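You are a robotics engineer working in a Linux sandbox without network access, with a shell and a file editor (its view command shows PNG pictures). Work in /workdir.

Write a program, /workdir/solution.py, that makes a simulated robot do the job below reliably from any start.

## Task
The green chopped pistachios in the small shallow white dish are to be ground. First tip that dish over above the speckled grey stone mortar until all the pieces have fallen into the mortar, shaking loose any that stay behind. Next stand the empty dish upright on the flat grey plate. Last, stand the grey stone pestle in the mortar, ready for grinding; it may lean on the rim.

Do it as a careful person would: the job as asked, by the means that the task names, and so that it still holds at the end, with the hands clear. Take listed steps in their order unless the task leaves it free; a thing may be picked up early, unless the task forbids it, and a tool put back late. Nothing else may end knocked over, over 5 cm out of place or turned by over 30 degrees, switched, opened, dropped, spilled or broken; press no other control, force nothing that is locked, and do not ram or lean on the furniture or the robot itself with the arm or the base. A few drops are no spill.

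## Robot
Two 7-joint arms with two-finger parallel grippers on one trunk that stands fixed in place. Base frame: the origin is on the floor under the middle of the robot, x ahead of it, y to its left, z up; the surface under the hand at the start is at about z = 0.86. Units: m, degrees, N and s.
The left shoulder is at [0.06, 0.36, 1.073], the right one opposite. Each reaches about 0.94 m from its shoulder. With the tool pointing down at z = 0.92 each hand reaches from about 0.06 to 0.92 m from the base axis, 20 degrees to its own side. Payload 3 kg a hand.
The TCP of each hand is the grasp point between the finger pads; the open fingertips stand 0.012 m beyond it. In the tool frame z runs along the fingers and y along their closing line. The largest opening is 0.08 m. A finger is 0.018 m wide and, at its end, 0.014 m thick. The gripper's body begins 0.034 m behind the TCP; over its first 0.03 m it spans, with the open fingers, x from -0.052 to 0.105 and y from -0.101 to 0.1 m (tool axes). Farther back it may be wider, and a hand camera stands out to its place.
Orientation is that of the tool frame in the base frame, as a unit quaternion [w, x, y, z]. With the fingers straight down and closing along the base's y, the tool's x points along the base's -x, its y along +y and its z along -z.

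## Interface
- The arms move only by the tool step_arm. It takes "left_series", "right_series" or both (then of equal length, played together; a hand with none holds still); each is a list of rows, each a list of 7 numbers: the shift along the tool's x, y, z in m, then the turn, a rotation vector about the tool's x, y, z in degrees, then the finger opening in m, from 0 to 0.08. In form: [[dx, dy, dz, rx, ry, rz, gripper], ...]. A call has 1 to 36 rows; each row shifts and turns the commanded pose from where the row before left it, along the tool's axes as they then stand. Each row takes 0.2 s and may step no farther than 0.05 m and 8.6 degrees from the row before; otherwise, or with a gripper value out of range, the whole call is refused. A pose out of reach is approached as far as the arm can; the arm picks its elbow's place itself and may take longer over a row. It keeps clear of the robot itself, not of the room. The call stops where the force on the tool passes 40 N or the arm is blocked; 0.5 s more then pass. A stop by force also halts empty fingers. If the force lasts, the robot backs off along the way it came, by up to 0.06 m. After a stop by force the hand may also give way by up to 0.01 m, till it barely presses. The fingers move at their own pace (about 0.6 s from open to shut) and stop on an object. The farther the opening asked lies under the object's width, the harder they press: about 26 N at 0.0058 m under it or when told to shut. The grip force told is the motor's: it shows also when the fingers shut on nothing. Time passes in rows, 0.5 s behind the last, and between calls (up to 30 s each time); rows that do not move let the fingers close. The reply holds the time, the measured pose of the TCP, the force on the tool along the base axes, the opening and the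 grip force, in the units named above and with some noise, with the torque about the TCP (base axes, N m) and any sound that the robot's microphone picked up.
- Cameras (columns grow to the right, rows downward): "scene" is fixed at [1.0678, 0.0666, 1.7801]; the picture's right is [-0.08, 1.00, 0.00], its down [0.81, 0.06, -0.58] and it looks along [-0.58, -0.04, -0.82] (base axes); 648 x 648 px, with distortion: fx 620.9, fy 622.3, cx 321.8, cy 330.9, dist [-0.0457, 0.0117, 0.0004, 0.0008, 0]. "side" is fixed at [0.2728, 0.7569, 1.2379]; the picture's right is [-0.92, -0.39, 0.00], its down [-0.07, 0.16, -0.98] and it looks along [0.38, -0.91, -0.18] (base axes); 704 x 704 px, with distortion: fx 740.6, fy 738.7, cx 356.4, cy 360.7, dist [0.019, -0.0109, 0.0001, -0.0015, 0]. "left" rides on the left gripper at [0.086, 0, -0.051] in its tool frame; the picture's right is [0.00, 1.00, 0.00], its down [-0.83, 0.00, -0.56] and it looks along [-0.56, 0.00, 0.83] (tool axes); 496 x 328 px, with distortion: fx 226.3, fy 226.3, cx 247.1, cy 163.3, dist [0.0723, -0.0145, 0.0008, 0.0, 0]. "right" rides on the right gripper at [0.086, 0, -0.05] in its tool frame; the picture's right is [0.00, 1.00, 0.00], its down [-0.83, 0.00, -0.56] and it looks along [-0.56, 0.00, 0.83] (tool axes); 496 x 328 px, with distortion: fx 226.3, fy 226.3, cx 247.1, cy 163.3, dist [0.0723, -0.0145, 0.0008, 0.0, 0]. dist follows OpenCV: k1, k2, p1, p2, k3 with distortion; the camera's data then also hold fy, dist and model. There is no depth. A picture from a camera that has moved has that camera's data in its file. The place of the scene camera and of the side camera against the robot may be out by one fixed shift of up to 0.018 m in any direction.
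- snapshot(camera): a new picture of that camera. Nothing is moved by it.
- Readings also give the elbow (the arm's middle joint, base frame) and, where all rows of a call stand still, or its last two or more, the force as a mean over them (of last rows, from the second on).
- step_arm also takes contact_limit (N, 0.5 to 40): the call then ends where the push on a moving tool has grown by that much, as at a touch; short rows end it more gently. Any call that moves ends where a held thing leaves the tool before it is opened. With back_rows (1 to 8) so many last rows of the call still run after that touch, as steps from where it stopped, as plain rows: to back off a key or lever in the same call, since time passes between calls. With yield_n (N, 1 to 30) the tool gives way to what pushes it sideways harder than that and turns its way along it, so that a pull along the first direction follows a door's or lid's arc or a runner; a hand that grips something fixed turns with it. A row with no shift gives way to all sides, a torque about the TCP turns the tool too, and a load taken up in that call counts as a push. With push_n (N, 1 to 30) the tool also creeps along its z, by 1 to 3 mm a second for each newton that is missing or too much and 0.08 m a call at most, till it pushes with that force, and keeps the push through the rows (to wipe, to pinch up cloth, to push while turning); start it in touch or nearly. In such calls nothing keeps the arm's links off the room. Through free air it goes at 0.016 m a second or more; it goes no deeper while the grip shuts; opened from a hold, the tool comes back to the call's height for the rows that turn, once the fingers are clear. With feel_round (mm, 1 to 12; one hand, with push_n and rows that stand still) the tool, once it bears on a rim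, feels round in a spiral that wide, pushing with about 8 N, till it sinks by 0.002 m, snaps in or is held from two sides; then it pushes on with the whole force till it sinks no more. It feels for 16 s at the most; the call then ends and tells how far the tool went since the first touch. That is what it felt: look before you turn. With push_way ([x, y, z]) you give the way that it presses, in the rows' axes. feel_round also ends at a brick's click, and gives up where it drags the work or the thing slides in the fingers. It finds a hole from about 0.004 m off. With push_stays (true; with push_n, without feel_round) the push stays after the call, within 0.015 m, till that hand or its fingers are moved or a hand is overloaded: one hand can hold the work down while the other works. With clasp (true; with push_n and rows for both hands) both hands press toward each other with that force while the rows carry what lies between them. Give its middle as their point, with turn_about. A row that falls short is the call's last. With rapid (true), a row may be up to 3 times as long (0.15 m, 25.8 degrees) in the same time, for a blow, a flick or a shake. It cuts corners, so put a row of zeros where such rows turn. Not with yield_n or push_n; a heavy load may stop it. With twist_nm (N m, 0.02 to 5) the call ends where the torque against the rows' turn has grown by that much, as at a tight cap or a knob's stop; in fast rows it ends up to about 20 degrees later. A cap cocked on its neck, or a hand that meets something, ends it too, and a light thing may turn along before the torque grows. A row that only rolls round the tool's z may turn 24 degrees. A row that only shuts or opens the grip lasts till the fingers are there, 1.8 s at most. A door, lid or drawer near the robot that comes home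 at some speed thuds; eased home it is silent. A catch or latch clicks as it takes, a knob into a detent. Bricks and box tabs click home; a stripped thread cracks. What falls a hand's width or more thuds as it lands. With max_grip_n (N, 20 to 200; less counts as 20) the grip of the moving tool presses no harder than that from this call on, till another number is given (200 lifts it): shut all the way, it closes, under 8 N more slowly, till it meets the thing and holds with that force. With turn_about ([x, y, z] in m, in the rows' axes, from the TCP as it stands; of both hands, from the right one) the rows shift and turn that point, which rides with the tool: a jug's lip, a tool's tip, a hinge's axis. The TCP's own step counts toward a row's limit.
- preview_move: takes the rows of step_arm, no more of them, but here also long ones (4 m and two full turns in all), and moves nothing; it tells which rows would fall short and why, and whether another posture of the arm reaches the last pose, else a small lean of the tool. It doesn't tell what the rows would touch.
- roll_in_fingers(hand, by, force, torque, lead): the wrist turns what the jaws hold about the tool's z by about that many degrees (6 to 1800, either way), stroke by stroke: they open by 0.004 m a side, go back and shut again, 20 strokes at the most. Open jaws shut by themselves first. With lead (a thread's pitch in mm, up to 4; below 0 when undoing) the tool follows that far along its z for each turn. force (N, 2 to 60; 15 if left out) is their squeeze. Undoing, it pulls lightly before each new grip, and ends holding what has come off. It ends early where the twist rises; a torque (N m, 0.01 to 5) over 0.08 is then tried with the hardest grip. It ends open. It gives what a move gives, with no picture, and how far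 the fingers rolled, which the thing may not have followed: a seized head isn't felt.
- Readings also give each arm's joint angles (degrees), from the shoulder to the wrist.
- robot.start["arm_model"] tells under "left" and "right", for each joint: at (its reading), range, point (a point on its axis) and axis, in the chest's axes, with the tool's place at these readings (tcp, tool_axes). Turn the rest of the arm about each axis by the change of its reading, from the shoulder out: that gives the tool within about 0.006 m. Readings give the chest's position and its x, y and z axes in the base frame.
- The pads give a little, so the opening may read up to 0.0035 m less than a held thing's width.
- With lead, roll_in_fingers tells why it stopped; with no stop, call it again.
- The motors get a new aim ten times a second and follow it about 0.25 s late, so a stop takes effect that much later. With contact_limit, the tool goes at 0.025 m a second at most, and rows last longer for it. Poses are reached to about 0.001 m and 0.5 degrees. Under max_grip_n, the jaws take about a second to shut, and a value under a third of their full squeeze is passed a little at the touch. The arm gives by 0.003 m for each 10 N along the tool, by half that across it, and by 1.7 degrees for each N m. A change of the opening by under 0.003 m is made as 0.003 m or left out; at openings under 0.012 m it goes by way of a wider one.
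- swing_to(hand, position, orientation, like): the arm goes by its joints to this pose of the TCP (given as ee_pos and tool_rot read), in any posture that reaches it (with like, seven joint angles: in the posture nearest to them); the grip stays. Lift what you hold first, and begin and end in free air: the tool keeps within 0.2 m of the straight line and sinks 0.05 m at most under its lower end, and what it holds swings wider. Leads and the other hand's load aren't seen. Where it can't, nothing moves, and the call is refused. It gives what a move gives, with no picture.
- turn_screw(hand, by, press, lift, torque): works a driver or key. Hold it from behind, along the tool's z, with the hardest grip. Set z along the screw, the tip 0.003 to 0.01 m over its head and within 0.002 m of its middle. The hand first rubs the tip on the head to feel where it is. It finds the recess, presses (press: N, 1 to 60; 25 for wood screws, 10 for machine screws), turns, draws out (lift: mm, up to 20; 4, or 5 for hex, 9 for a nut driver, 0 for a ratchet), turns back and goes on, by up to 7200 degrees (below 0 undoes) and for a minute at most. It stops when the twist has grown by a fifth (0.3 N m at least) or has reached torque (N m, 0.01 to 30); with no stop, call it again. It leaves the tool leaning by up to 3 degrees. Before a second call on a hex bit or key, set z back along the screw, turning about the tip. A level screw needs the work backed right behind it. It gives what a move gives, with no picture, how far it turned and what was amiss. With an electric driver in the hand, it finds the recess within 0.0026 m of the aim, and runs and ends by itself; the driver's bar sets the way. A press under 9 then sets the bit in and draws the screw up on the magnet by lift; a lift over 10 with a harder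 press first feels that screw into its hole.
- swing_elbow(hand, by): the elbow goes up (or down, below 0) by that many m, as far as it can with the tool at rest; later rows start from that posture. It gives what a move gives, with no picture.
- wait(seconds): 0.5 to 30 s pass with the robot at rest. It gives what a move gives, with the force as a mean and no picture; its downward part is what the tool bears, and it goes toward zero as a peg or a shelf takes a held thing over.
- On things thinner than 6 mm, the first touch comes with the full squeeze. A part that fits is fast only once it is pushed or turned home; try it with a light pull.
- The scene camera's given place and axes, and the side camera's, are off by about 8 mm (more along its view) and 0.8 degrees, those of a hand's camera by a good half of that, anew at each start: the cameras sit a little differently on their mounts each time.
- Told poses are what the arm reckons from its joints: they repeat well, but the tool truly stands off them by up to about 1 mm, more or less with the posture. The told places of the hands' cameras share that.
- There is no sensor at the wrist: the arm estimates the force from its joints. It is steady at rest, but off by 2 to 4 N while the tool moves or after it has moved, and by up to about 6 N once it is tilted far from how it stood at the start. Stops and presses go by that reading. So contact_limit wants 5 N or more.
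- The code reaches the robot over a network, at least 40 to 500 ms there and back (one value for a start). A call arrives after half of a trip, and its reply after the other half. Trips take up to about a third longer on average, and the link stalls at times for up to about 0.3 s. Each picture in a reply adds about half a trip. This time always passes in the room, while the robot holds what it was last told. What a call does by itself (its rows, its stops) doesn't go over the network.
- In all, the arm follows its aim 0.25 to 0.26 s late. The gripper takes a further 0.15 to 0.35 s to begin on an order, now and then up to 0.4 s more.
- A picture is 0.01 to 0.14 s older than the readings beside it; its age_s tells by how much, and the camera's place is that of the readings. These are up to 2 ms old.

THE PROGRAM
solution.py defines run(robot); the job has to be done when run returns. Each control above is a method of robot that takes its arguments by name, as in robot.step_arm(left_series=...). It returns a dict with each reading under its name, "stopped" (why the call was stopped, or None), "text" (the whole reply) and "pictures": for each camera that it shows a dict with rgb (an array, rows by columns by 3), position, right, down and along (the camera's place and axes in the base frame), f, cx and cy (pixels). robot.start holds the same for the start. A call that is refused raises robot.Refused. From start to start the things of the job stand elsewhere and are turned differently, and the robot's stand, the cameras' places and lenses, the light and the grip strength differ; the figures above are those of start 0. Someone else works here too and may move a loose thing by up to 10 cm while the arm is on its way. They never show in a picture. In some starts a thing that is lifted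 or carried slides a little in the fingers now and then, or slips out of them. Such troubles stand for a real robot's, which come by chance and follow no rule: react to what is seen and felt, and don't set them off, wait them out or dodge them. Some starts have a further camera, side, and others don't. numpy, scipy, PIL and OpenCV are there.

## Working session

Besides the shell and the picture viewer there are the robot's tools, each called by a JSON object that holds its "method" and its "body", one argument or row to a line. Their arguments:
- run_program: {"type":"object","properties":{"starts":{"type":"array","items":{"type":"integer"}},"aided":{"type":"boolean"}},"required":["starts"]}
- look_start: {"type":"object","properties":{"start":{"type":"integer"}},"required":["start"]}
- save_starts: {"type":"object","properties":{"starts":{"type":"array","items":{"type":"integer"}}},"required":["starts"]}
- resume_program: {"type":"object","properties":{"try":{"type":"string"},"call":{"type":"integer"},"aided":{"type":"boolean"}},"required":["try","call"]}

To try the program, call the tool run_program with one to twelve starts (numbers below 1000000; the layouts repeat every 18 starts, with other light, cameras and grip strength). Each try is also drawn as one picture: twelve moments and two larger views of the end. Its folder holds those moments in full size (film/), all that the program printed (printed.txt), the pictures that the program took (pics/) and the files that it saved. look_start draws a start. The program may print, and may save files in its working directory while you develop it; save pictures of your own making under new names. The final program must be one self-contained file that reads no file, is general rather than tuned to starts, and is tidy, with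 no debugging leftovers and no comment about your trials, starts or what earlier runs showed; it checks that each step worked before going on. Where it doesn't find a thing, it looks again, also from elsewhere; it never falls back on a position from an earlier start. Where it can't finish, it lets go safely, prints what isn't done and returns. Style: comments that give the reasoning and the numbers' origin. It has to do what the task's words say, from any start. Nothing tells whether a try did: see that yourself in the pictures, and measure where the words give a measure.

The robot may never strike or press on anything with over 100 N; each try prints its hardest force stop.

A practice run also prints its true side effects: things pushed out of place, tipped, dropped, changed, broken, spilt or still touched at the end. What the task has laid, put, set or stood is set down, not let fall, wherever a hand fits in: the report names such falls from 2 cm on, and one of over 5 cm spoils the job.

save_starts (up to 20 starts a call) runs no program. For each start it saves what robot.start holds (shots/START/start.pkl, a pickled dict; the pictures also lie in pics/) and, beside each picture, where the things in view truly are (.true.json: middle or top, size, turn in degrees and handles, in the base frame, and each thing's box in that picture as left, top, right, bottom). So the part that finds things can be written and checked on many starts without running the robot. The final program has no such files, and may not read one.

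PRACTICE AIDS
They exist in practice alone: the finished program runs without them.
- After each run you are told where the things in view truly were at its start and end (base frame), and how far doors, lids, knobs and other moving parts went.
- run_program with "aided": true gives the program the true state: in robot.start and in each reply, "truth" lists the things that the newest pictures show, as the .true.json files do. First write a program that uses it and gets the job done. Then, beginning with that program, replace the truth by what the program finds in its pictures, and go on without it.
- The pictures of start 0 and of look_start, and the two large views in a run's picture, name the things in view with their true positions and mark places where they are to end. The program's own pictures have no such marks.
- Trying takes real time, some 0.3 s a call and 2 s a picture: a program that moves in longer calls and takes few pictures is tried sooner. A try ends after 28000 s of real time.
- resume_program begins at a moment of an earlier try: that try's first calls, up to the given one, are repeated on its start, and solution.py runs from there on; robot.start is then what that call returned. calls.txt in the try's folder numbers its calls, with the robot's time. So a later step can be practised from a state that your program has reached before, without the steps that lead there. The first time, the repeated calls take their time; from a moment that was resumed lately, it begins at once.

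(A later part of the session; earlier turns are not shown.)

```bash
cd /workdir && time python3 dev/fake.py q 6 7 8 9 10 11 12 13 14 15 16 17 2>&1 | grep -v tilt | tail -60; python3 dev/fake.py q 6 >/dev/null; cut -c1-150 /tmp/fake/trace.txt
```

```text
t=115.8 == 6 cpu 7.1 sim 116 pics 36
t=115.8 t=115.8 The job is done.
t=101.9 == 7 cpu 3.0 sim 102 pics 32
t=101.9 t=101.9 The job is done.
t=104.0 == 8 cpu 3.4 sim 104 pics 32
t=104.0 t=104.0 The job is done.
t=102.4 == 9 cpu 3.2 sim 102 pics 32
t=102.4 t=102.4 The job is done.
t=116.3 == 10 cpu 7.0 sim 116 pics 36
t=116.3 t=116.3 The job is done.
t=115.4 == 11 cpu 7.3 sim 115 pics 36
t=115.4 t=115.4 The job is done.
t=102.0 == 12 cpu 2.8 sim 102 pics 32
t=102.0 t=102.0 The job is done.
t=95.6 == 13 cpu 2.7 sim 96 pics 32
t=95.6 t=95.6 The job is done.
t=104.9 == 14 cpu 3.1 sim 105 pics 32
t=104.9 t=104.9 The job is done.
t=108.8 == 15 cpu 2.8 sim 109 pics 32
t=108.8 t=108.8 The job is done.
t=114.7 == 16 cpu 7.5 sim 115 pics 36
t=114.7 t=114.7 The job is done.
t=100.1 == 17 cpu 2.5 sim 100 pics 32
t=100.1 t=100.1 The job is done.
    find mortar #0 left q=1.00 err=[0. 0. 0.] p=[0.638 0.018 0.86 ] cpu=0.0
    find mortar #1 right q=1.00 err=[0. 0. 0.] p=[0.638 0.018 0.86 ] cpu=0.0
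    find plate #0 left q=1.00 err=[0. 0. 0.] p=[ 0.605 -0.3    0.86 ] cpu=0.0
    find plate #1 right q=1.00 err=[0. 0. 0.] p=[ 0.605 -0.3    0.86 ] cpu=0.0
    find dish #0 left q=1.00 err=[0. 0. 0.] p=[0.819 0.074 0.89 ] cpu=0.0
    find dish #1 right q=1.00 err=[0. 0. 0.] p=[0.819 0.074 0.89 ] cpu=0.0
    find pestle #0 left q=1.00 err=[0. 0. 0.] p=[0.823 0.228 0.881] cpu=0.0
    find pestle #1 right q=1.00 err=[0. 0. 0.] p=[0.823 0.228 0.881] cpu=0.0
t=2.3 r stand_by<set_out<take<pour n=9 p=[0.517, -0.192, 1.176] w=0.08 F=0 q=[  7 -21   9 129  17  61 -52]   
t=8.4 l set_out<take<pour n=28 p=[0.78, 0.142, 1.019] w=0.08 F=0 q=[  12   33    4   82   11   54 -141]   
t=9.1 l grip<take<pour n=1 p=[0.78, 0.142, 1.019] w=0.018 F=0 q=[  12   33    4   82   11   54 -141]   
    find dish #2 left q=1.00 err=[0. 0. 0.] p=[0.819 0.074 0.89 ] cpu=0.0
t=10.6 l take<pour n=5 p=[0.793, 0.119, 0.928] w=0.018 F=0 q=[  14   43    4   79   12   47 -141]   
    find dish #3 left q=1.00 err=[0. 0. 0.] p=[0.819 0.074 0.89 ] cpu=0.0
t=12.5 l take<pour n=7 p=[0.799, 0.109, 0.889] w=0.018 F=0 q=[  14   48    4   77   12   44 -141]   
t=13.2 l grip<take<pour n=1 p=[0.799, 0.109, 0.889] w=0.0045 F=0 q=[  14   48    4   77   12   44 -141]   
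t=14.7 l take<pour n=5 p=[0.799, 0.109, 0.919] w=0.0045 F=0 q=[  14   45    4   77   11   47 -140] held err=[ 0.4 -0.3 -0.3] tilt=0  
t=16.4 l take<pour n=6 p=[0.78, 0.142, 1.019] w=0.0045 F=0 q=[  12   33    4   82   11   54 -141] held err=[ 0.   0.4 -0. ] tilt=0  
    held dish #4 q=1.00 err=[0. 0. 0.] moved=[-0.2  0.4  0.1] cpu=0.0
t=22.7 l set_out<carry<pour n=29 p=[0.612, -0.027, 1.015] w=0.0045 F=0 q=[ 36  26   4  90 -19  67  17] held err=[0.4 0.3 0.3] tilt=0  
    held dish #5 q=1.00 err=[0. 0. 0.] moved=[-0.  -0.2  0.2] cpu=0.0
    find mortar #5 left q=1.00 err=[0. 0. 0.] p=[0.638 0.018 0.86 ] cpu=0.0
    find mortar #6 right q=1.00 err=[0. 0. 0.] p=[0.638 0.018 0.86 ] cpu=0.0
t=26.2 l pour n=15 p=[0.62, -0.013, 1.052] w=0.0045 F=0 q=[ 18  29   4  89  52  80 -27] held err=[ -6.8 -11.6   9.5] tilt=0  
    held dish #7 q=1.00 err=[ 0. -0.  0.] moved=[-0.1 15.4 -5.1] cpu=0.0
    find mortar #7 left q=1.00 err=[0. 0. 0.] p=[0.638 0.018 0.86 ] cpu=0.0
    find mortar #8 right q=1.00 err=[0. 0. 0.] p=[0.638 0.018 0.86 ] cpu=0.0
t=33.5 l pour n=34 p=[0.661, 0.058, 1.101] w=0.0045 F=0 q=[  5  47   4  79  94 119 -31] held err=[ -5.8 -10.1  23.4] tilt=0  
    held dish #9 q=1.00 err=[0. 0. 0.] moved=[ -0.1  32.7 -24.7] cpu=0.0
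    pieces #9 False
t=39.6 l pour n=28 p=[0.6, -0.048, 0.982] w=0.0045 F=0 q=[ 38  29   4  91 -19  65  20] held err=[ 0.4  0.4 -0. ] tilt=0  
    held dish #10 q=1.00 err=[0. 0. 0.] moved=[  0.1  32.2 -24.9] cpu=0.0
    find mortar #10 left q=1.00 err=[0. 0. 0.] p=[0.638 0.018 0.86 ] cpu=0.0
    find mortar #11 right q=1.00 err=[0. 0. 0.] p=[0.638 0.018 0.86 ] cpu=0.0
t=41.9 r stand_by<set_out<carry<set_down<stand_dish n=9 p=[0.605, -0.452, 1.228] w=0.08 F=0 q=[ -19   -1    9   97    2   85 -101]   
t=48.2 l set_out<carry<set_down<stand_dish n=29 p=[0.605, -0.205, 0.985] w=0.0045 F=0 q=[  41   43    4   71   11   55 -142] held err=[ 0.1  0.1 -0.5]
    held dish #12 q=1.00 err=[ 0. -0.  0.] moved=[  0.   32.4 -25.3] cpu=0.0
    find plate #12 left q=1.00 err=[0. 0. 0.] p=[ 0.605 -0.3    0.86 ] cpu=0.0
    find plate #13 right q=1.00 err=[0. 0. 0.] p=[ 0.605 -0.3    0.86 ] cpu=0.0
t=49.9 l set_down<stand_dish n=6 p=[0.605, -0.235, 0.89] w=0.0045 F=0 q=[  43   54    4   65   11   50 -141] held err=[ 0. -0. -0.] tilt=0  
    held dish #14 q=1.00 err=[0. 0. 0.] moved=[  0.   32.4 -25.3] cpu=0.0
    find plate #14 left q=1.00 err=[0. 0. 0.] p=[ 0.605 -0.3    0.86 ] cpu=0.0
    find plate #15 right q=1.00 err=[0. 0. 0.] p=[ 0.605 -0.3    0.86 ] cpu=0.0
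t=51.4 l lower<set_down<stand_dish n=5 p=[0.605, -0.235, 0.862] w=0.0045 F=0 q=[  43   57    4   65   11   47 -142] held err=[ 0. -0. -0.] tilt=0  
t=52.1 l grip<release<set_down<stand_dish n=1 p=[0.605, -0.235, 0.862] w=0.018 F=0 q=[  43   57    4   65   11   47 -142]   
t=53.6 l release<set_down<stand_dish n=5 p=[0.605, -0.221, 0.91] w=0.018 F=0 q=[  42   50    4   69   11   50 -142]   
t=55.5 l release<set_down<stand_dish n=7 p=[0.567, -0.181, 1.02] w=0.018 F=0 q=[  42   31    4   85   12   53 -141]   
    find dish #16 left q=1.00 err=[0. 0. 0.] p=[ 0.605 -0.3    0.896] cpu=0.0
    pieces #16 False
    find plate #17 left q=1.00 err=[0. 0. 0.] p=[ 0.605 -0.3    0.86 ] cpu=0.0
    find plate #18 right q=1.00 err=[0. 0. 0.] p=[ 0.605 -0.3    0.86 ] cpu=0.0
t=59.8 l set_out<take<slide_pestle<stand_pestle n=19 p=[0.847, 0.237, 1.015] w=0.018 F=0 q=[   8   47    4   58   -8   67 -148]   
t=60.5 l grip<take<slide_pestle<stand_pestle n=1 p=[0.847, 0.237, 1.015] w=0.066 F=0 q=[   8   47    4   58   -8   67 -148]   
    find pestle #19 left q=1.00 err=[0. 0. 0.] p=[0.823 0.228 0.881] cpu=0.0
t=62.0 l take<slide_pestle<stand_pestle n=5 p=[0.862, 0.242, 0.922] w=0.066 F=0 q=[   7   55    4   57   -9   59 -147]   
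    find pestle #20 left q=1.00 err=[0. 0. 0.] p=[0.823 0.228 0.881] cpu=0.0
t=63.9 l take<slide_pestle<stand_pestle n=7 p=[0.868, 0.244, 0.882] w=0.066 F=0 q=[   7   60    4   54   -9   57 -147]   
t=64.6 l grip<take<slide_pestle<stand_pestle n=1 p=[0.868, 0.244, 0.882] w=0.027 F=0 q=[   7   60    4   54   -9   57 -147]   
t=69.3 l take<slide_pestle<stand_pestle n=21 p=[0.755, 0.204, 0.885] w=0.027 F=0 q=[  10   37    4   95  -11   40 -139] held err=[-0.2  0.1 -0.4] tilt
t=70.0 l take<slide_pestle<stand_pestle n=1 p=[0.755, 0.204, 0.882] w=0.027 F=0 q=[  10   38    4   95  -12   40 -139] held err=[-0.1  0.2 -0.4] tilt=
t=70.7 l grip<release<slide_pestle<stand_pestle n=1 p=[0.755, 0.204, 0.882] w=0.066 F=0 q=[  10   38    4   95  -12   40 -139]   
t=72.2 l release<slide_pestle<stand_pestle n=5 p=[0.747, 0.201, 0.932] w=0.066 F=0 q=[  11   32    4   96  -10   44 -140]   
t=73.7 l release<slide_pestle<stand_pestle n=5 p=[0.704, 0.211, 1.02] w=0.066 F=0 q=[  11   18    4  104   -8   50 -141]   
    find pestle #21 left q=1.00 err=[0. 0. 0.] p=[0.71  0.188 0.881] cpu=0.0
    find pestle #22 right q=1.00 err=[0. 0. 0.] p=[0.71  0.188 0.881] cpu=0.0
t=76.0 r stand_by<set_out<take<stand_pestle n=9 p=[0.638, -0.224, 1.176] w=0.08 F=0 q=[  0   4   9 100  17  74 -86]   
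t=78.5 l set_out<take<stand_pestle n=10 p=[0.802, 0.221, 1.015] w=0.066 F=0 q=[   8   45    4   59   -1   78 -149]   
t=79.2 l grip<take<stand_pestle n=1 p=[0.802, 0.221, 1.015] w=0.056 F=0 q=[   8   45    4   59   -1   78 -149]   
    find pestle #23 left q=1.00 err=[0. 0. 0.] p=[0.71  0.188 0.881] cpu=0.0
t=80.7 l take<stand_pestle n=5 p=[0.798, 0.219, 0.92] w=0.056 F=0 q=[   8   48    4   68   -2   66 -149]   
    find pestle #24 left q=1.00 err=[0. 0. 0.] p=[0.71  0.188 0.881] cpu=0.0
t=82.6 l take<stand_pestle n=7 p=[0.797, 0.219, 0.881] w=0.056 F=0 q=[   8   50    4   70   -2   62 -149]   
t=83.3 l grip<take<stand_pestle n=1 p=[0.797, 0.219, 0.881] w=0.027 F=0 q=[   8   50    4   70   -2   62 -149]   
t=88.6 l take<stand_pestle n=24 p=[0.726, 0.193, 0.972] w=0.027 F=0 q=[  11   31    4   89   -1   62 -146] held err=[ 0.3 -0.3  0.1] tilt=0  
t=90.5 l take<stand_pestle n=7 p=[0.804, 0.221, 1.08] w=0.027 F=0 q=[   8   48    4   44   -2   90 -149] held err=[-0.4 -0.4 -0.3] tilt=0  
    held pestle #25 q=1.00 err=[ 0.1 -0.3  0. ] moved=[ 5.  -0.   0.7] cpu=0.0
t=95.4 l set_out<carry<stand_pestle n=22 p=[0.655, 0.028, 1.089] w=0.027 F=0 q=[  26   25    4   82    1   75 -121] held err=[-0.1  0.2 -0. ] tilt=0  
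    held pestle #26 q=1.00 err=[-0.1  0.1  0. ] moved=[ 4.9 -0.   0.6] cpu=0.0
    find mortar #26 left q=1.00 err=[0. 0. 0.] p=[0.638 0.018 0.86 ] cpu=0.0
    find mortar #27 right q=1.00 err=[0. 0. 0.] p=[0.638 0.018 0.86 ] cpu=0.0
t=96.1 l stand_pestle n=1 p=[0.655, 0.028, 1.089] w=0.027 F=0 q=[  26   25    4   82    0   75 -121] held err=[-0.   0.2 -0. ] tilt=0  
t=99.0 l stand_pestle n=12 p=[0.665, 0.033, 1.023] w=0.027 F=0 q=[  25   28    4   87    0   67 -122] held err=[ 0.4 -0.3 -0. ] tilt=0  
    find mortar #28 left q=1.00 err=[0. 0. 0.] p=[0.638 0.018 0.86 ] cpu=0.0
    find mortar #29 right q=1.00 err=[0. 0. 0.] p=[0.638 0.018 0.86 ] cpu=0.0
t=101.1 l lower<stand_pestle n=8 p=[0.665, 0.033, 0.978] w=0.027 F=0 q=[  25   30    4   90    0   62 -122] held err=[ 0.4 -0.3 -0. ] tilt=0  
t=102.8 l stand_pestle n=6 p=[0.681, 0.043, 0.97] w=0.027 F=0 q=[  21   39    4   75   12   77 -130] held err=[ 0.1  0.2 -0.2] tilt=0  
t=103.5 l grip<release<stand_pestle n=1 p=[0.681, 0.043, 0.97] w=0.056 F=0 q=[  21   39    4   75   12   77 -130]   
t=105.0 l release<stand_pestle n=5 p=[0.694, 0.05, 1.018] w=0.056 F=0 q=[  20   40    4   67   12   84 -129]   
t=106.3 l release<stand_pestle n=4 p=[0.664, 0.065, 1.084] w=0.056 F=0 q=[  19   30    4   73   12   88 -129]   
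    find pestle #30 left q=1.00 err=[0. 0. 0.] p=[0.649 0.024 0.903] cpu=0.0
    find pestle #31 right q=1.00 err=[0. 0. 0.] p=[0.649 0.024 0.903] cpu=0.0
t=107.8 l swing_home<retire<stand_pestle n=5 p=[0.63, 0.082, 1.16] w=0.056 F=0 q=[  19   22    4   75   12   94 -128]   
t=111.8 swing left None
t=115.8 swing right None
    find dish #32 left q=1.00 err=[0. 0. 0.] p=[ 0.605 -0.3    0.896] cpu=0.0
    find dish #33 right q=1.00 err=[0. 0. 0.] p=[ 0.605 -0.3    0.896] cpu=0.0
    find plate #34 left q=1.00 err=[0. 0. 0.] p=[ 0.605 -0.3    0.86 ] cpu=0.0
    find plate #35 right q=1.00 err=[0. 0. 0.] p=[ 0.605 -0.3    0.86 ] cpu=0.0
The job is done.
real	0m52.856s
user	0m52.020s
sys	0m0.363s
```

{"method": "run_program", "body": {
  "starts": [0,3,6,10,11,16],
  "aided": true
}}

```text
start 0: the program ran to its end; ended at 159 s after 89 calls; force stops 0; side effects: none; picture: runs/015_start0/film.png
truly, at the start (base frame, m): dish of chopped pistachios middle [0.782, 0.055, 0.875], turned 9.0 degrees; mortar middle [0.546, 0.083, 0.905], turned 17.0 degrees; side plate middle [0.545, -0.225, 0.87], turned 159.0 degrees; pestle middle [0.776, 0.217, 0.879], turned 166.0 degrees; mortar top [0.546, 0.083, 0.884], turned 17.0 degrees
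truly, at the end (base frame, m): dish of chopped pistachios middle [0.544, -0.225, 0.881], turned -120.0 degrees; mortar middle [0.546, 0.083, 0.905], turned 17.0 degrees; side plate middle [0.545, -0.225, 0.87], turned 159.0 degrees; pestle middle [0.569, 0.057, 0.949], turned 131.0 degrees; mortar top [0.546, 0.083, 0.884], turned 17.0 degrees
truly, parts that move: utensil drawer slides from 0 (shut) to 340 (open) mm: 0 at the start, 0 to 0 on the way, 0 at the end; kitchen scale tare button slides from 0 (shut) to 2 (open) mm: -0 at the start, -0 to -0 on the way, -0 at the end
t=88.4 Trying again: the pestle is no longer where it was.
t=159.2 The job is done.
pestle tilt 113

start 3: the program ran to its end; ended at 208 s after 145 calls; force stops 0; side effects: none; picture: runs/015_start3/film.png
truly, at the start (base frame, m): dish of chopped pistachios middle [0.85, 0.273, 0.875], turned -162.0 degrees; mortar middle [0.74, 0.001, 0.905], turned -70.0 degrees; side plate middle [0.55, -0.383, 0.87], turned -101.0 degrees; pestle middle [0.555, 0.139, 0.879], turned 59.0 degrees
truly, at the end (base frame, m): dish of chopped pistachios middle [0.55, -0.383, 0.881], turned 81.0 degrees; mortar middle [0.74, 0.001, 0.905], turned -70.0 degrees; side plate middle [0.55, -0.383, 0.87], turned -101.0 degrees; pestle middle [0.73, -0.019, 0.94], turned 61.0 degrees
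truly, parts that move: kitchen scale tare button slides from 0 (shut) to 2 (open) mm: -0 at the start, -0 to -0 on the way, -0 at the end; utensil drawer slides from 0 (shut) to 340 (open) mm: 0 at the start, 0 to 0 on the way, 0 at the end
t=16.8 Trying again: the dish has slid in the fingers by 0.009 m.
t=115.2 Trying again: the pestle is no longer where it was.
t=130.6 Trying again: the right arm stopped: stopped in row 7 (right hand): the held thing left the tool; the commanded pose is now the measured one.
t=150.1 Trying again: the right arm stopped: stopped in row 23 (right hand): the held thing left the tool; the commanded pose is now the measured one.
t=207.0 The job is done.
pestle tilt 130

start 6: the program ran to its end; ended at 249 s after 130 calls; force stops 0; side effects: none; picture: runs/015_start6/film.png
truly, at the start (base frame, m): dish of chopped pistachios middle [0.819, 0.074, 0.875], turned -20.0 degrees; mortar middle [0.638, 0.018, 0.905], turned 175.0 degrees; side plate middle [0.605, -0.3, 0.87], turned -173.0 degrees; pestle middle [0.876, 0.247, 0.879], turned -159.0 degrees; mortar top [0.638, 0.018, 0.884], turned 175.0 degrees
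truly, at the end (base frame, m): dish of chopped pistachios middle [0.605, -0.301, 0.881], turned -41.0 degrees; mortar middle [0.638, 0.018, 0.905], turned 175.0 degrees; side plate middle [0.605, -0.3, 0.87], turned -173.0 degrees; pestle middle [0.671, 0.02, 0.949], turned -177.0 degrees; mortar top [0.638, 0.018, 0.884], turned 175.0 degrees
truly, parts that move: utensil drawer slides from 0 (shut) to 340 (open) mm: 0 at the start, 0 to 0 on the way, 0 at the end; kitchen scale tare button slides from 0 (shut) to 2 (open) mm: -0 at the start, -0 to -0 on the way, -0 at the end
t=104.4 Trying again: the pestle is no longer where it was.
t=128.9 Trying again: the left arm stopped: stopped in row 9 (left hand): the held thing left the tool; the commanded pose is now the measured one.
t=152.0 Trying again: the left arm stopped: stopped in row 14 (left hand): the held thing left the tool; the commanded pose is now the measured one.
t=175.6 Trying again: the left arm stopped: stopped in row 9 (left hand): the held thing left the tool; the commanded pose is now the measured one.
t=249.1 The job is done.
pestle tilt 91

start 10: the program ran to its end; ended at 148 s after 108 calls; force stops 0; side effects: none; picture: runs/015_start10/film.png
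truly, at the start (base frame, m): dish of chopped pistachios middle [0.922, 0.275, 0.875], turned -134.0 degrees; mortar middle [0.543, -0.009, 0.905], turned 126.0 degrees; side plate middle [0.572, -0.285, 0.87], turned -156.0 degrees; pestle middle [0.694, 0.042, 0.879], turned 91.0 degrees; mortar top [0.543, -0.009, 0.884], turned 126.0 degrees
truly, at the end (base frame, m): dish of chopped pistachios middle [0.572, -0.285, 0.881], turned -139.0 degrees; mortar middle [0.543, -0.009, 0.905], turned 126.0 degrees; side plate middle [0.572, -0.285, 0.87], turned -156.0 degrees; pestle middle [0.555, -0.024, 0.944], turned 133.0 degrees; mortar top [0.543, -0.009, 0.884], turned 126.0 degrees
truly, parts that move: kitchen scale tare button slides from 0 (shut) to 2 (open) mm: -0 at the start, -0 to -0 on the way, -0 at the end; utensil drawer slides from 0 (shut) to 340 (open) mm: 0 at the start, 0 to 0 on the way, 0 at the end
t=105.7 Trying again: the right arm stopped: stopped in row 11 (right hand): the held thing left the tool; the commanded pose is now the measured one.
t=148.0 The job is done.
pestle tilt 44

start 11: the program ran to its end; ended at 148 s after 105 calls; force stops 0; side effects: none; picture: runs/015_start11/film.png
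truly, at the start (base frame, m): dish of chopped pistachios middle [0.861, 0.221, 0.875], turned -135.0 degrees; mortar middle [0.686, 0.021, 0.905], turned 170.0 degrees; side plate middle [0.611, -0.3, 0.87], turned 88.0 degrees; pestle middle [0.692, 0.172, 0.879], turned 168.0 degrees; mortar top [0.686, 0.021, 0.884], turned 170.0 degrees
truly, at the end (base frame, m): dish of chopped pistachios middle [0.611, -0.3, 0.881], turned -165.0 degrees; mortar middle [0.686, 0.021, 0.905], turned 170.0 degrees; side plate middle [0.611, -0.3, 0.87], turned 88.0 degrees; pestle middle [0.702, 0.009, 0.944], turned 149.0 degrees; mortar top [0.686, 0.021, 0.884], turned 170.0 degrees
truly, parts that move: kitchen scale tare button slides from 0 (shut) to 2 (open) mm: -0 at the start, -0 to -0 on the way, -0 at the end; utensil drawer slides from 0 (shut) to 340 (open) mm: 0 at the start, 0 to 0 on the way, 0 at the end
t=74.0 Trying again: the pestle is no longer where it was.
t=97.9 Trying again: the left arm stopped: stopped in row 22 (left hand): the held thing left the tool; the commanded pose is now the measured one.
t=100.1 Trying again: the pestle has slipped out.
t=147.8 The job is done.
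pestle tilt 45

start 16: the program ran to its end; ended at 167 s after 101 calls; force stops 0; side effects: none; picture: runs/015_start16/film.png
truly, at the start (base frame, m): dish of chopped pistachios middle [0.769, 0.018, 0.875], turned -91.0 degrees; mortar middle [0.608, 0.159, 0.905], turned -170.0 degrees; side plate middle [0.482, -0.375, 0.87], turned 76.0 degrees; pestle middle [0.722, 0.216, 0.879], turned 95.0 degrees; mortar top [0.608, 0.159, 0.884], turned -170.0 degrees; pinch bowl middle [0.813, -0.161, 0.881], turned -90.0 degrees; mixing bowl middle [0.85, -0.35, 0.919], turned -90.0 degrees
truly, at the end (base frame, m): dish of chopped pistachios middle [0.482, -0.374, 0.881], turned -153.0 degrees; mortar middle [0.608, 0.159, 0.905], turned -170.0 degrees; side plate middle [0.482, -0.375, 0.87], turned 76.0 degrees; pestle middle [0.592, 0.145, 0.945], turned 46.0 degrees; mortar top [0.608, 0.159, 0.884], turned -170.0 degrees; pinch bowl middle [0.813, -0.161, 0.881], turned -90.0 degrees; mixing bowl middle [0.85, -0.35, 0.919], turned -90.0 degrees
truly, parts that move: utensil drawer slides from 0 (shut) to 340 (open) mm: 0 at the start, 0 to 0 on the way, 0 at the end; kitchen scale tare button slides from 0 (shut) to 2 (open) mm: -0 at the start, -0 to -0 on the way, -0 at the end
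t=113.9 Trying again: the pestle is no longer where it was.
t=165.1 The job is done.
pestle tilt 45
```

```bash
cd /workdir && cat > dev/tr.sh <<'E'
#!/bin/bash
# tr.sh RUN from to : trace between two times, shortened
awk -v a=$2 -v b=$3 '/^t=/{t=substr($1,3)+0} t>=a&&t<=b' runs/$1/trace.txt | sed -E 's/ q=\[[^]]*\]//; s/ cpu=[0-9.]+//; s/ +/ /g; s/stand_pestle/sp/g; s/stand_dish/sd/g' | grep -v "${4:-XXXX}" | cut -c1-210
E
chmod +x dev/tr.sh; dev/tr.sh 015_start6 85 250 'find mortar\|find plate'
```

```text
t=86.2 l release<set_down<sd n=5 p=[0.5908, -0.249, 0.9442] w=0.0184 F=[-0.2, 2.2, -0.5] 
t=88.2 l release<set_down<sd n=5 p=[0.5662, -0.2203, 1.0189] w=0.0184 F=[0.5, 0.9, 0.2] 
 find dish #16 left q=1.00 err=[0. 0. 0.] p=[ 0.605 -0.301 0.896]
 pieces #16 False
t=99.8 l set_out<take<slide_pestle<sp n=19 p=[0.8476, 0.2364, 1.0157] w=0.0184 F=[-1.2, -0.4, 1.9] 
t=101.7 l grip<take<slide_pestle<sp n=1 p=[0.8476, 0.2363, 1.0159] w=0.0659 F=[-1.2, -0.3, 1.8] 
 find pestle #19 left q=1.00 err=[0. 0. 0.] p=[0.823 0.228 0.881]
t=104.4 l take<slide_pestle<sp n=5 p=[0.8622, 0.2417, 0.9229] w=0.0659 F=[0.1, -0.5, 0.3] 
 find pestle #20 left q=1.00 err=[0. 0. 0.] p=[0.748 0.293 0.879]
Trying again: the pestle is no longer where it was.
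t=106.8 l grip<recover n=1 p=[0.8619, 0.2416, 0.9224] w=0.08 F=[0.1, -0.2, 0.0] 
t=108.8 l recover n=5 p=[0.8463, 0.2356, 1.0195] w=0.08 F=[-1.1, 0.5, 0.1] 
t=112.6 r stand_by<set_out<take<sp n=9 p=[0.6381, -0.2247, 1.1748] w=0.08 F=[-1.3, 1.0, 0.9] 
t=116.4 l set_out<take<sp n=11 p=[0.8268, 0.3026, 1.0132] w=0.08 F=[-0.8, 0.0, 1.5] 
t=117.8 l grip<take<sp n=1 p=[0.8268, 0.3023, 1.0131] w=0.0559 F=[-0.9, 0.1, 1.2] 
 find pestle #21 left q=1.00 err=[0. 0. 0.] p=[0.748 0.293 0.879]
t=120.6 l take<sp n=5 p=[0.8359, 0.3033, 0.9187] w=0.0559 F=[-1.5, -0.7, 1.1] 
 find pestle #22 left q=1.00 err=[0. 0. 0.] p=[0.748 0.293 0.879]
t=124.0 l take<sp n=7 p=[0.8395, 0.3043, 0.8792] w=0.0559 F=[-1.1, 0.0, 0.7] 
t=126.1 l grip<take<sp n=1 p=[0.8394, 0.3045, 0.8788] w=0.0268 F=[-0.8, 0.4, 1.2] 
t=128.9 l take<sp n=24 p=[0.8271, 0.303, 0.922] w=0.0 F=[-1.3, -0.6, 0.3] held err=[14.4 -1. 10.2] tilt=90 stopped in row 9 (left hand): the held thing left the tool; the commanded pose is now the 
Trying again: the left arm stopped: stopped in row 9 (left hand): the held thing left the tool; the commanded pose is now the measured one.
t=130.5 l grip<recover n=1 p=[0.8271, 0.3031, 0.922] w=0.015 F=[-0.7, -1.3, 0.2] 
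t=132.6 l recover n=5 p=[0.8178, 0.3018, 1.0194] w=0.015 F=[-0.7, 0.4, 0.7] 
 find pestle #23 left q=1.00 err=[0. 0. 0.] p=[0.749 0.301 0.879]
 find pestle #24 right q=1.00 err=[0. 0. 0.] p=[0.749 0.301 0.879]
t=138.1 l set_out<take<sp n=11 p=[0.8271, 0.3036, 1.0127] w=0.015 F=[-1.8, -0.9, 0.7] 
t=139.8 l grip<take<sp n=1 p=[0.8272, 0.3038, 1.0125] w=0.0562 F=[-1.7, -0.8, 0.5] 
 find pestle #25 left q=1.00 err=[0. 0. 0.] p=[0.749 0.301 0.879]
t=142.6 l take<sp n=5 p=[0.8368, 0.304, 0.9182] w=0.0562 F=[-0.1, 0.3, -0.1] 
 find pestle #26 left q=1.00 err=[0. 0. 0.] p=[0.749 0.301 0.879]
t=146.1 l take<sp n=7 p=[0.8402, 0.3038, 0.8783] w=0.0562 F=[-0.9, -0.8, 0.8] 
t=148.2 l grip<take<sp n=1 p=[0.8401, 0.3038, 0.8785] w=0.0268 F=[-0.3, -1.9, 1.0] 
t=152.0 l take<sp n=24 p=[0.8117, 0.3029, 0.9435] w=0.0 F=[-1.4, 0.3, 0.6] held err=[-8.1 -7.3 31.7] tilt=90 stopped in row 14 (left hand): the held thing left the tool; the commanded pose is now the 
Trying again: the left arm stopped: stopped in row 14 (left hand): the held thing left the tool; the commanded pose is now the measured one.
t=153.6 l grip<recover n=1 p=[0.8115, 0.3027, 0.9438] w=0.015 F=[-1.5, 0.1, 0.5] 
t=155.6 l recover n=4 p=[0.8042, 0.3033, 1.0191] w=0.015 F=[-0.5, 0.0, 0.4] 
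 find pestle #27 left q=1.00 err=[0. 0. 0.] p=[0.756 0.312 0.879]
 find pestle #28 right q=1.00 err=[0. 0. 0.] p=[0.756 0.312 0.879]
t=161.8 l set_out<take<sp n=11 p=[0.8262, 0.31, 1.0098] w=0.015 F=[-2.0, 0.1, 0.3] 
t=164.7 l grip<take<sp n=1 p=[0.8261, 0.3101, 1.0098] w=0.0564 F=[-2.5, 0.2, 0.2] 
 find pestle #29 left q=1.00 err=[0. 0. 0.] p=[0.756 0.312 0.879]
t=167.5 l take<sp n=5 p=[0.847, 0.309, 0.9181] w=0.0564 F=[-1.4, 0.1, 1.4] 
 find pestle #30 left q=1.00 err=[0. 0. 0.] p=[0.756 0.312 0.879]
t=171.1 l take<sp n=7 p=[0.8553, 0.3086, 0.8782] w=0.0564 F=[0.4, 0.7, 1.5] 
t=172.9 l grip<take<sp n=1 p=[0.8553, 0.3086, 0.8785] w=0.027 F=[0.4, 0.8, 1.3] 
t=175.6 l take<sp n=24 p=[0.8426, 0.3089, 0.9241] w=0.0 F=[0.4, 0.0, 0.4] held err=[18.4 -3.9 4.7] tilt=90 stopped in row 9 (left hand): the held thing left the tool; the commanded pose is now the 
Trying again: the left arm stopped: stopped in row 9 (left hand): the held thing left the tool; the commanded pose is now the measured one.
t=177.3 l grip<recover n=1 p=[0.8428, 0.3087, 0.9244] w=0.015 F=[0.8, 0.1, 0.9] 
t=179.3 l recover n=5 p=[0.8213, 0.3099, 1.0176] w=0.015 F=[0.4, -0.1, 0.3] 
 find pestle #31 left q=1.00 err=[0. 0. 0.] p=[0.758 0.319 0.879]
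 find pestle #32 right q=1.00 err=[0. 0. 0.] p=[0.758 0.319 0.879]
t=185.0 l set_out<take<sp n=11 p=[0.8274, 0.311, 1.01] w=0.015 F=[-1.5, -0.2, 0.9] 
t=187.2 l grip<take<sp n=1 p=[0.8274, 0.311, 1.0098] w=0.0562 F=[-1.4, 0.0, 0.8] 
 find pestle #33 left q=1.00 err=[0. 0. 0.] p=[0.758 0.319 0.879]
t=189.9 l take<sp n=5 p=[0.8486, 0.3088, 0.9178] w=0.0562 F=[-0.8, -0.2, 2.8] 
 find pestle #34 left q=1.00 err=[0. 0. 0.] p=[0.758 0.319 0.879]
t=193.5 l take<sp n=7 p=[0.8575, 0.3088, 0.8781] w=0.0562 F=[-0.3, 0.6, 1.6] 
t=195.7 l grip<take<sp n=1 p=[0.8572, 0.3084, 0.8782] w=0.027 F=[-0.2, 0.9, 2.1] 
t=201.6 l take<sp n=24 p=[0.7756, 0.3168, 0.977] w=0.027 F=[-0.5, 0.3, -2.8] held err=[ 25.5 -5.2 -12.4] tilt=92 
t=204.0 l take<sp n=7 p=[0.8653, 0.3078, 1.077] w=0.027 F=[-0.4, -0.6, -1.6] held err=[ 6.1 -3.2 6.6] tilt=92 
 held pestle #35 q=1.00 err=[-0.2 -2.6 -0. ] moved=[-10.3 -0. 3.5]
t=211.1 l set_out<carry<sp n=23 p=[0.6745, 0.0173, 1.1008] w=0.027 F=[0.1, -0.6, -1.9] held err=[-0.9 -2.5 0.7] tilt=92 
 held pestle #36 q=1.00 err=[ 0. -2.5 -0. ] moved=[-8.4 -0. 5.1]
t=213.9 l sp n=1 p=[0.6744, 0.0177, 1.1011] w=0.027 F=[-0.2, 0.1, -3.4] held err=[ 0.5 -3.3 -0.3] tilt=92 
t=217.6 l sp n=12 p=[0.6853, 0.0172, 1.0343] w=0.027 F=[-0.3, 1.5, -2.1] held err=[ 0.4 -2.8 -0.1] tilt=92 
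t=221.9 l lower<sp n=8 p=[0.6855, 0.0187, 1.0007] w=0.027 F=[0.4, -0.4, -0.7] held err=[ 1.6 -3.3 -0.7] tilt=92 stopped in row 8 (left hand): the force on the tool changed by as much as was asked; the c 
t=223.8 l sp n=3 p=[0.6948, 0.0184, 0.9976] w=0.027 F=[-2.2, -0.4, -2.8] held err=[ 2.2 -2.5 3.9] tilt=92 stopped in row 3 (left hand): the force on the tool changed by as much as was asked; the c 
t=225.4 l grip<release<sp n=1 p=[0.6945, 0.0174, 0.9971] w=0.0559 F=[-1.1, 0.0, -0.4] 
t=227.5 l release<sp n=5 p=[0.689, 0.0173, 1.0469] w=0.0559 F=[-0.6, 0.8, -0.4] 
t=229.2 l release<sp n=3 p=[0.6723, 0.0273, 1.0856] w=0.0559 F=[-1.3, 0.2, -0.5] 
 find pestle #40 left q=1.00 err=[0. 0. 0.] p=[0.639 0.025 0.903]
 find pestle #41 right q=1.00 err=[0. 0. 0.] p=[0.639 0.025 0.903]
t=232.7 l swing_home<retire<sp n=5 p=[0.6403, 0.0445, 1.1595] w=0.0559 F=[-0.9, -0.4, 1.8] 
t=237.6 swing left None
t=241.1 swing right None
t=242.7 swing left None
 find dish #42 left q=1.00 err=[0. 0. 0.] p=[ 0.605 -0.301 0.896]
 find dish #43 right q=1.00 err=[0. 0. 0.] p=[ 0.605 -0.301 0.896]
t=247.6 swing left None
t=249.1 swing left None
The job is done.
```

View /workdir/runs/015_start6/film.png

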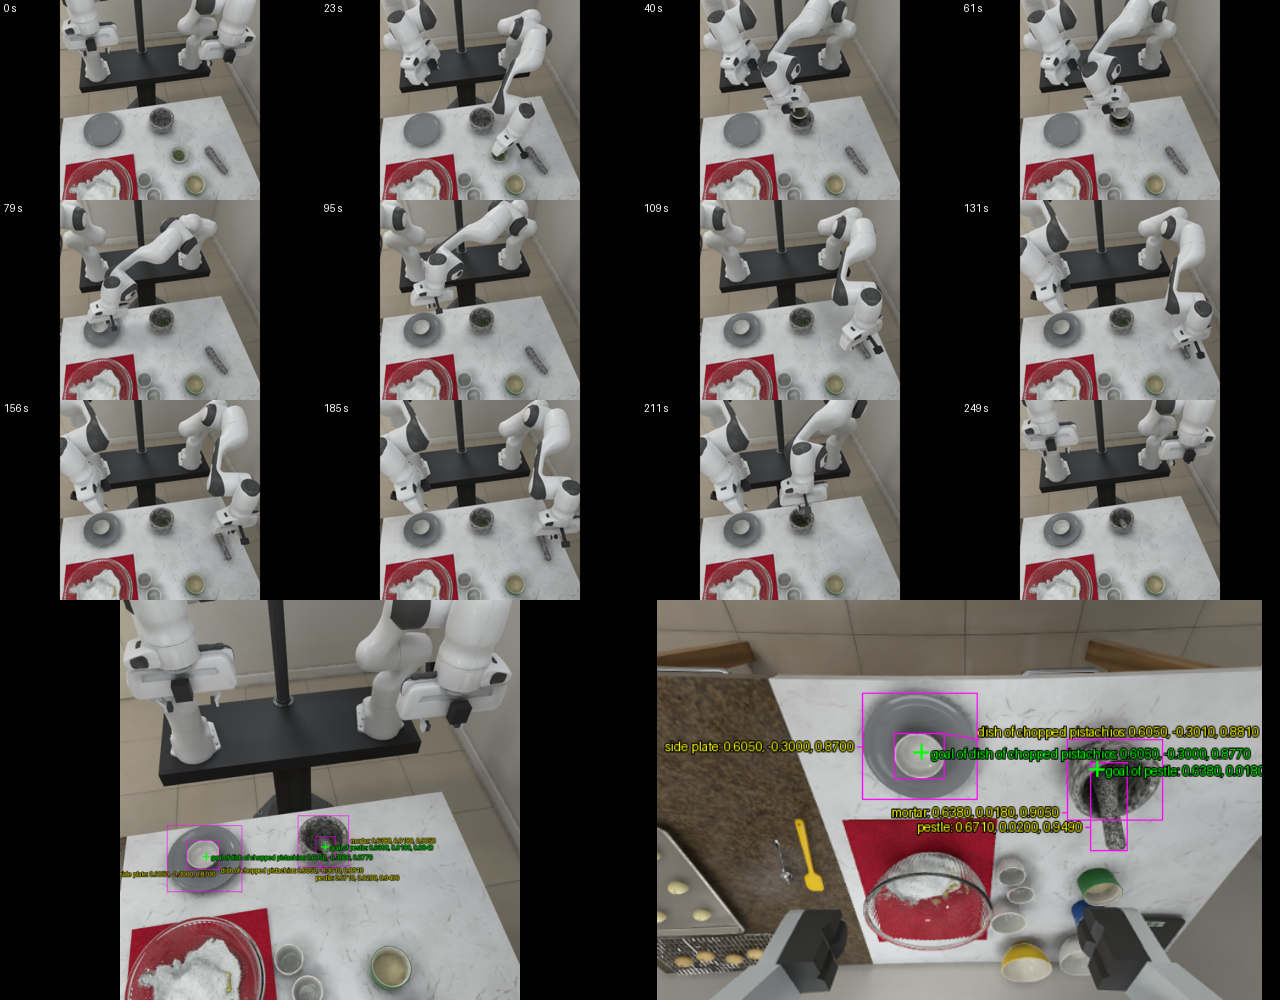

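{"method": "run_program", "body": {
  "starts": [2,4,5,8],
  "aided": true
}}

```text
start 2: the program ran to its end; ended at 140 s after 88 calls; force stops 0; side effects: none; picture: runs/016_start2/film.png
truly, at the start (base frame, m): dish of chopped pistachios middle [0.871, 0.272, 0.875], turned 4.0 degrees; mortar middle [0.602, 0.093, 0.905], turned 108.0 degrees; side plate middle [0.652, -0.226, 0.87], turned -101.0 degrees; pestle middle [0.581, 0.333, 0.879], turned -28.0 degrees; mortar top [0.602, 0.093, 0.884], turned 108.0 degrees
truly, at the end (base frame, m): dish of chopped pistachios middle [0.652, -0.227, 0.881], turned -86.0 degrees; mortar middle [0.602, 0.093, 0.905], turned 108.0 degrees; side plate middle [0.652, -0.226, 0.87], turned -101.0 degrees; pestle middle [0.591, 0.125, 0.953], turned -73.0 degrees; mortar top [0.602, 0.093, 0.884], turned 108.0 degrees
truly, parts that move: kitchen scale tare button slides from 0 (shut) to 2 (open) mm: -0 at the start, -0 to -0 on the way, -0 at the end; utensil drawer slides from 0 (shut) to 340 (open) mm: 0 at the start, 0 to 0 on the way, 0 at the end
t=83.2 Trying again: the pestle is no longer where it was.
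t=137.9 The job is done.
pestle tilt 59

start 4: the program ran to its end; ended at 105 s after 81 calls; force stops 0; side effects: none; picture: runs/016_start4/film.png
truly, at the start (base frame, m): dish of chopped pistachios middle [0.667, 0.215, 0.875], turned -106.0 degrees; mortar middle [0.666, -0.002, 0.905], turned -156.0 degrees; side plate middle [0.569, -0.244, 0.87], turned 74.0 degrees; pestle middle [0.834, 0.261, 0.879], turned 39.0 degrees; mortar top [0.666, -0.002, 0.884], turned -156.0 degrees; mixing bowl middle [0.9, -0.3, 0.919], turned -90.0 degrees
truly, at the end (base frame, m): dish of chopped pistachios middle [0.57, -0.244, 0.881], turned -76.0 degrees; mortar middle [0.666, -0.002, 0.905], turned -155.0 degrees; side plate middle [0.569, -0.244, 0.87], turned 74.0 degrees; pestle middle [0.649, -0.033, 0.956], turned 59.0 degrees; mortar top [0.666, -0.002, 0.884], turned -155.0 degrees; mixing bowl middle [0.9, -0.3, 0.919], turned -90.0 degrees
truly, parts that move: kitchen scale tare button slides from 0 (shut) to 2 (open) mm: -0 at the start, -0 to -0 on the way, -0 at the end
t=104.7 The job is done.
pestle tilt 65

start 5: the program ran to its end; ended at 132 s after 85 calls; force stops 0; side effects: none; picture: runs/016_start5/film.png
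truly, at the start (base frame, m): dish of chopped pistachios middle [0.818, 0.208, 0.875], turned 172.0 degrees; mortar middle [0.606, 0.013, 0.905], turned -178.0 degrees; side plate middle [0.544, -0.257, 0.87], turned -168.0 degrees; pestle middle [0.749, 0.064, 0.879], turned -74.0 degrees; mortar top [0.606, 0.013, 0.884], turned -178.0 degrees
truly, at the end (base frame, m): dish of chopped pistachios middle [0.544, -0.257, 0.881], turned 174.0 degrees; mortar middle [0.606, 0.013, 0.905], turned -178.0 degrees; side plate middle [0.544, -0.257, 0.87], turned -168.0 degrees; pestle middle [0.608, 0.033, 0.944], turned -103.0 degrees; mortar top [0.606, 0.013, 0.884], turned -178.0 degrees
truly, parts that move: kitchen scale tare button slides from 0 (shut) to 2 (open) mm: -0 at the start, -0 to -0 on the way, -0 at the end; utensil drawer slides from 0 (shut) to 340 (open) mm: 0 at the start, 0 to 0 on the way, 0 at the end
t=132.0 The job is done.
pestle tilt 45

start 8: the program ran to its end; ended at 116 s after 78 calls; force stops 0; side effects: none; picture: runs/016_start8/film.png
truly, at the start (base frame, m): dish of chopped pistachios middle [0.727, 0.062, 0.875], turned 16.0 degrees; mortar middle [0.565, -0.019, 0.905], turned 82.0 degrees; side plate middle [0.558, -0.267, 0.87], turned -122.0 degrees; pestle middle [0.583, 0.19, 0.879], turned -17.0 degrees; mortar top [0.565, -0.019, 0.884], turned 82.0 degrees
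truly, at the end (base frame, m): dish of chopped pistachios middle [0.558, -0.267, 0.881], turned 149.0 degrees; mortar middle [0.565, -0.019, 0.905], turned 82.0 degrees; side plate middle [0.558, -0.267, 0.87], turned -122.0 degrees; pestle middle [0.547, -0.012, 0.944], turned -19.0 degrees; mortar top [0.565, -0.019, 0.884], turned 82.0 degrees
truly, parts that move: utensil drawer slides from 0 (shut) to 340 (open) mm: 0 at the start, 0 to 0 on the way, 0 at the end
t=115.7 The job is done.
pestle tilt 44
```

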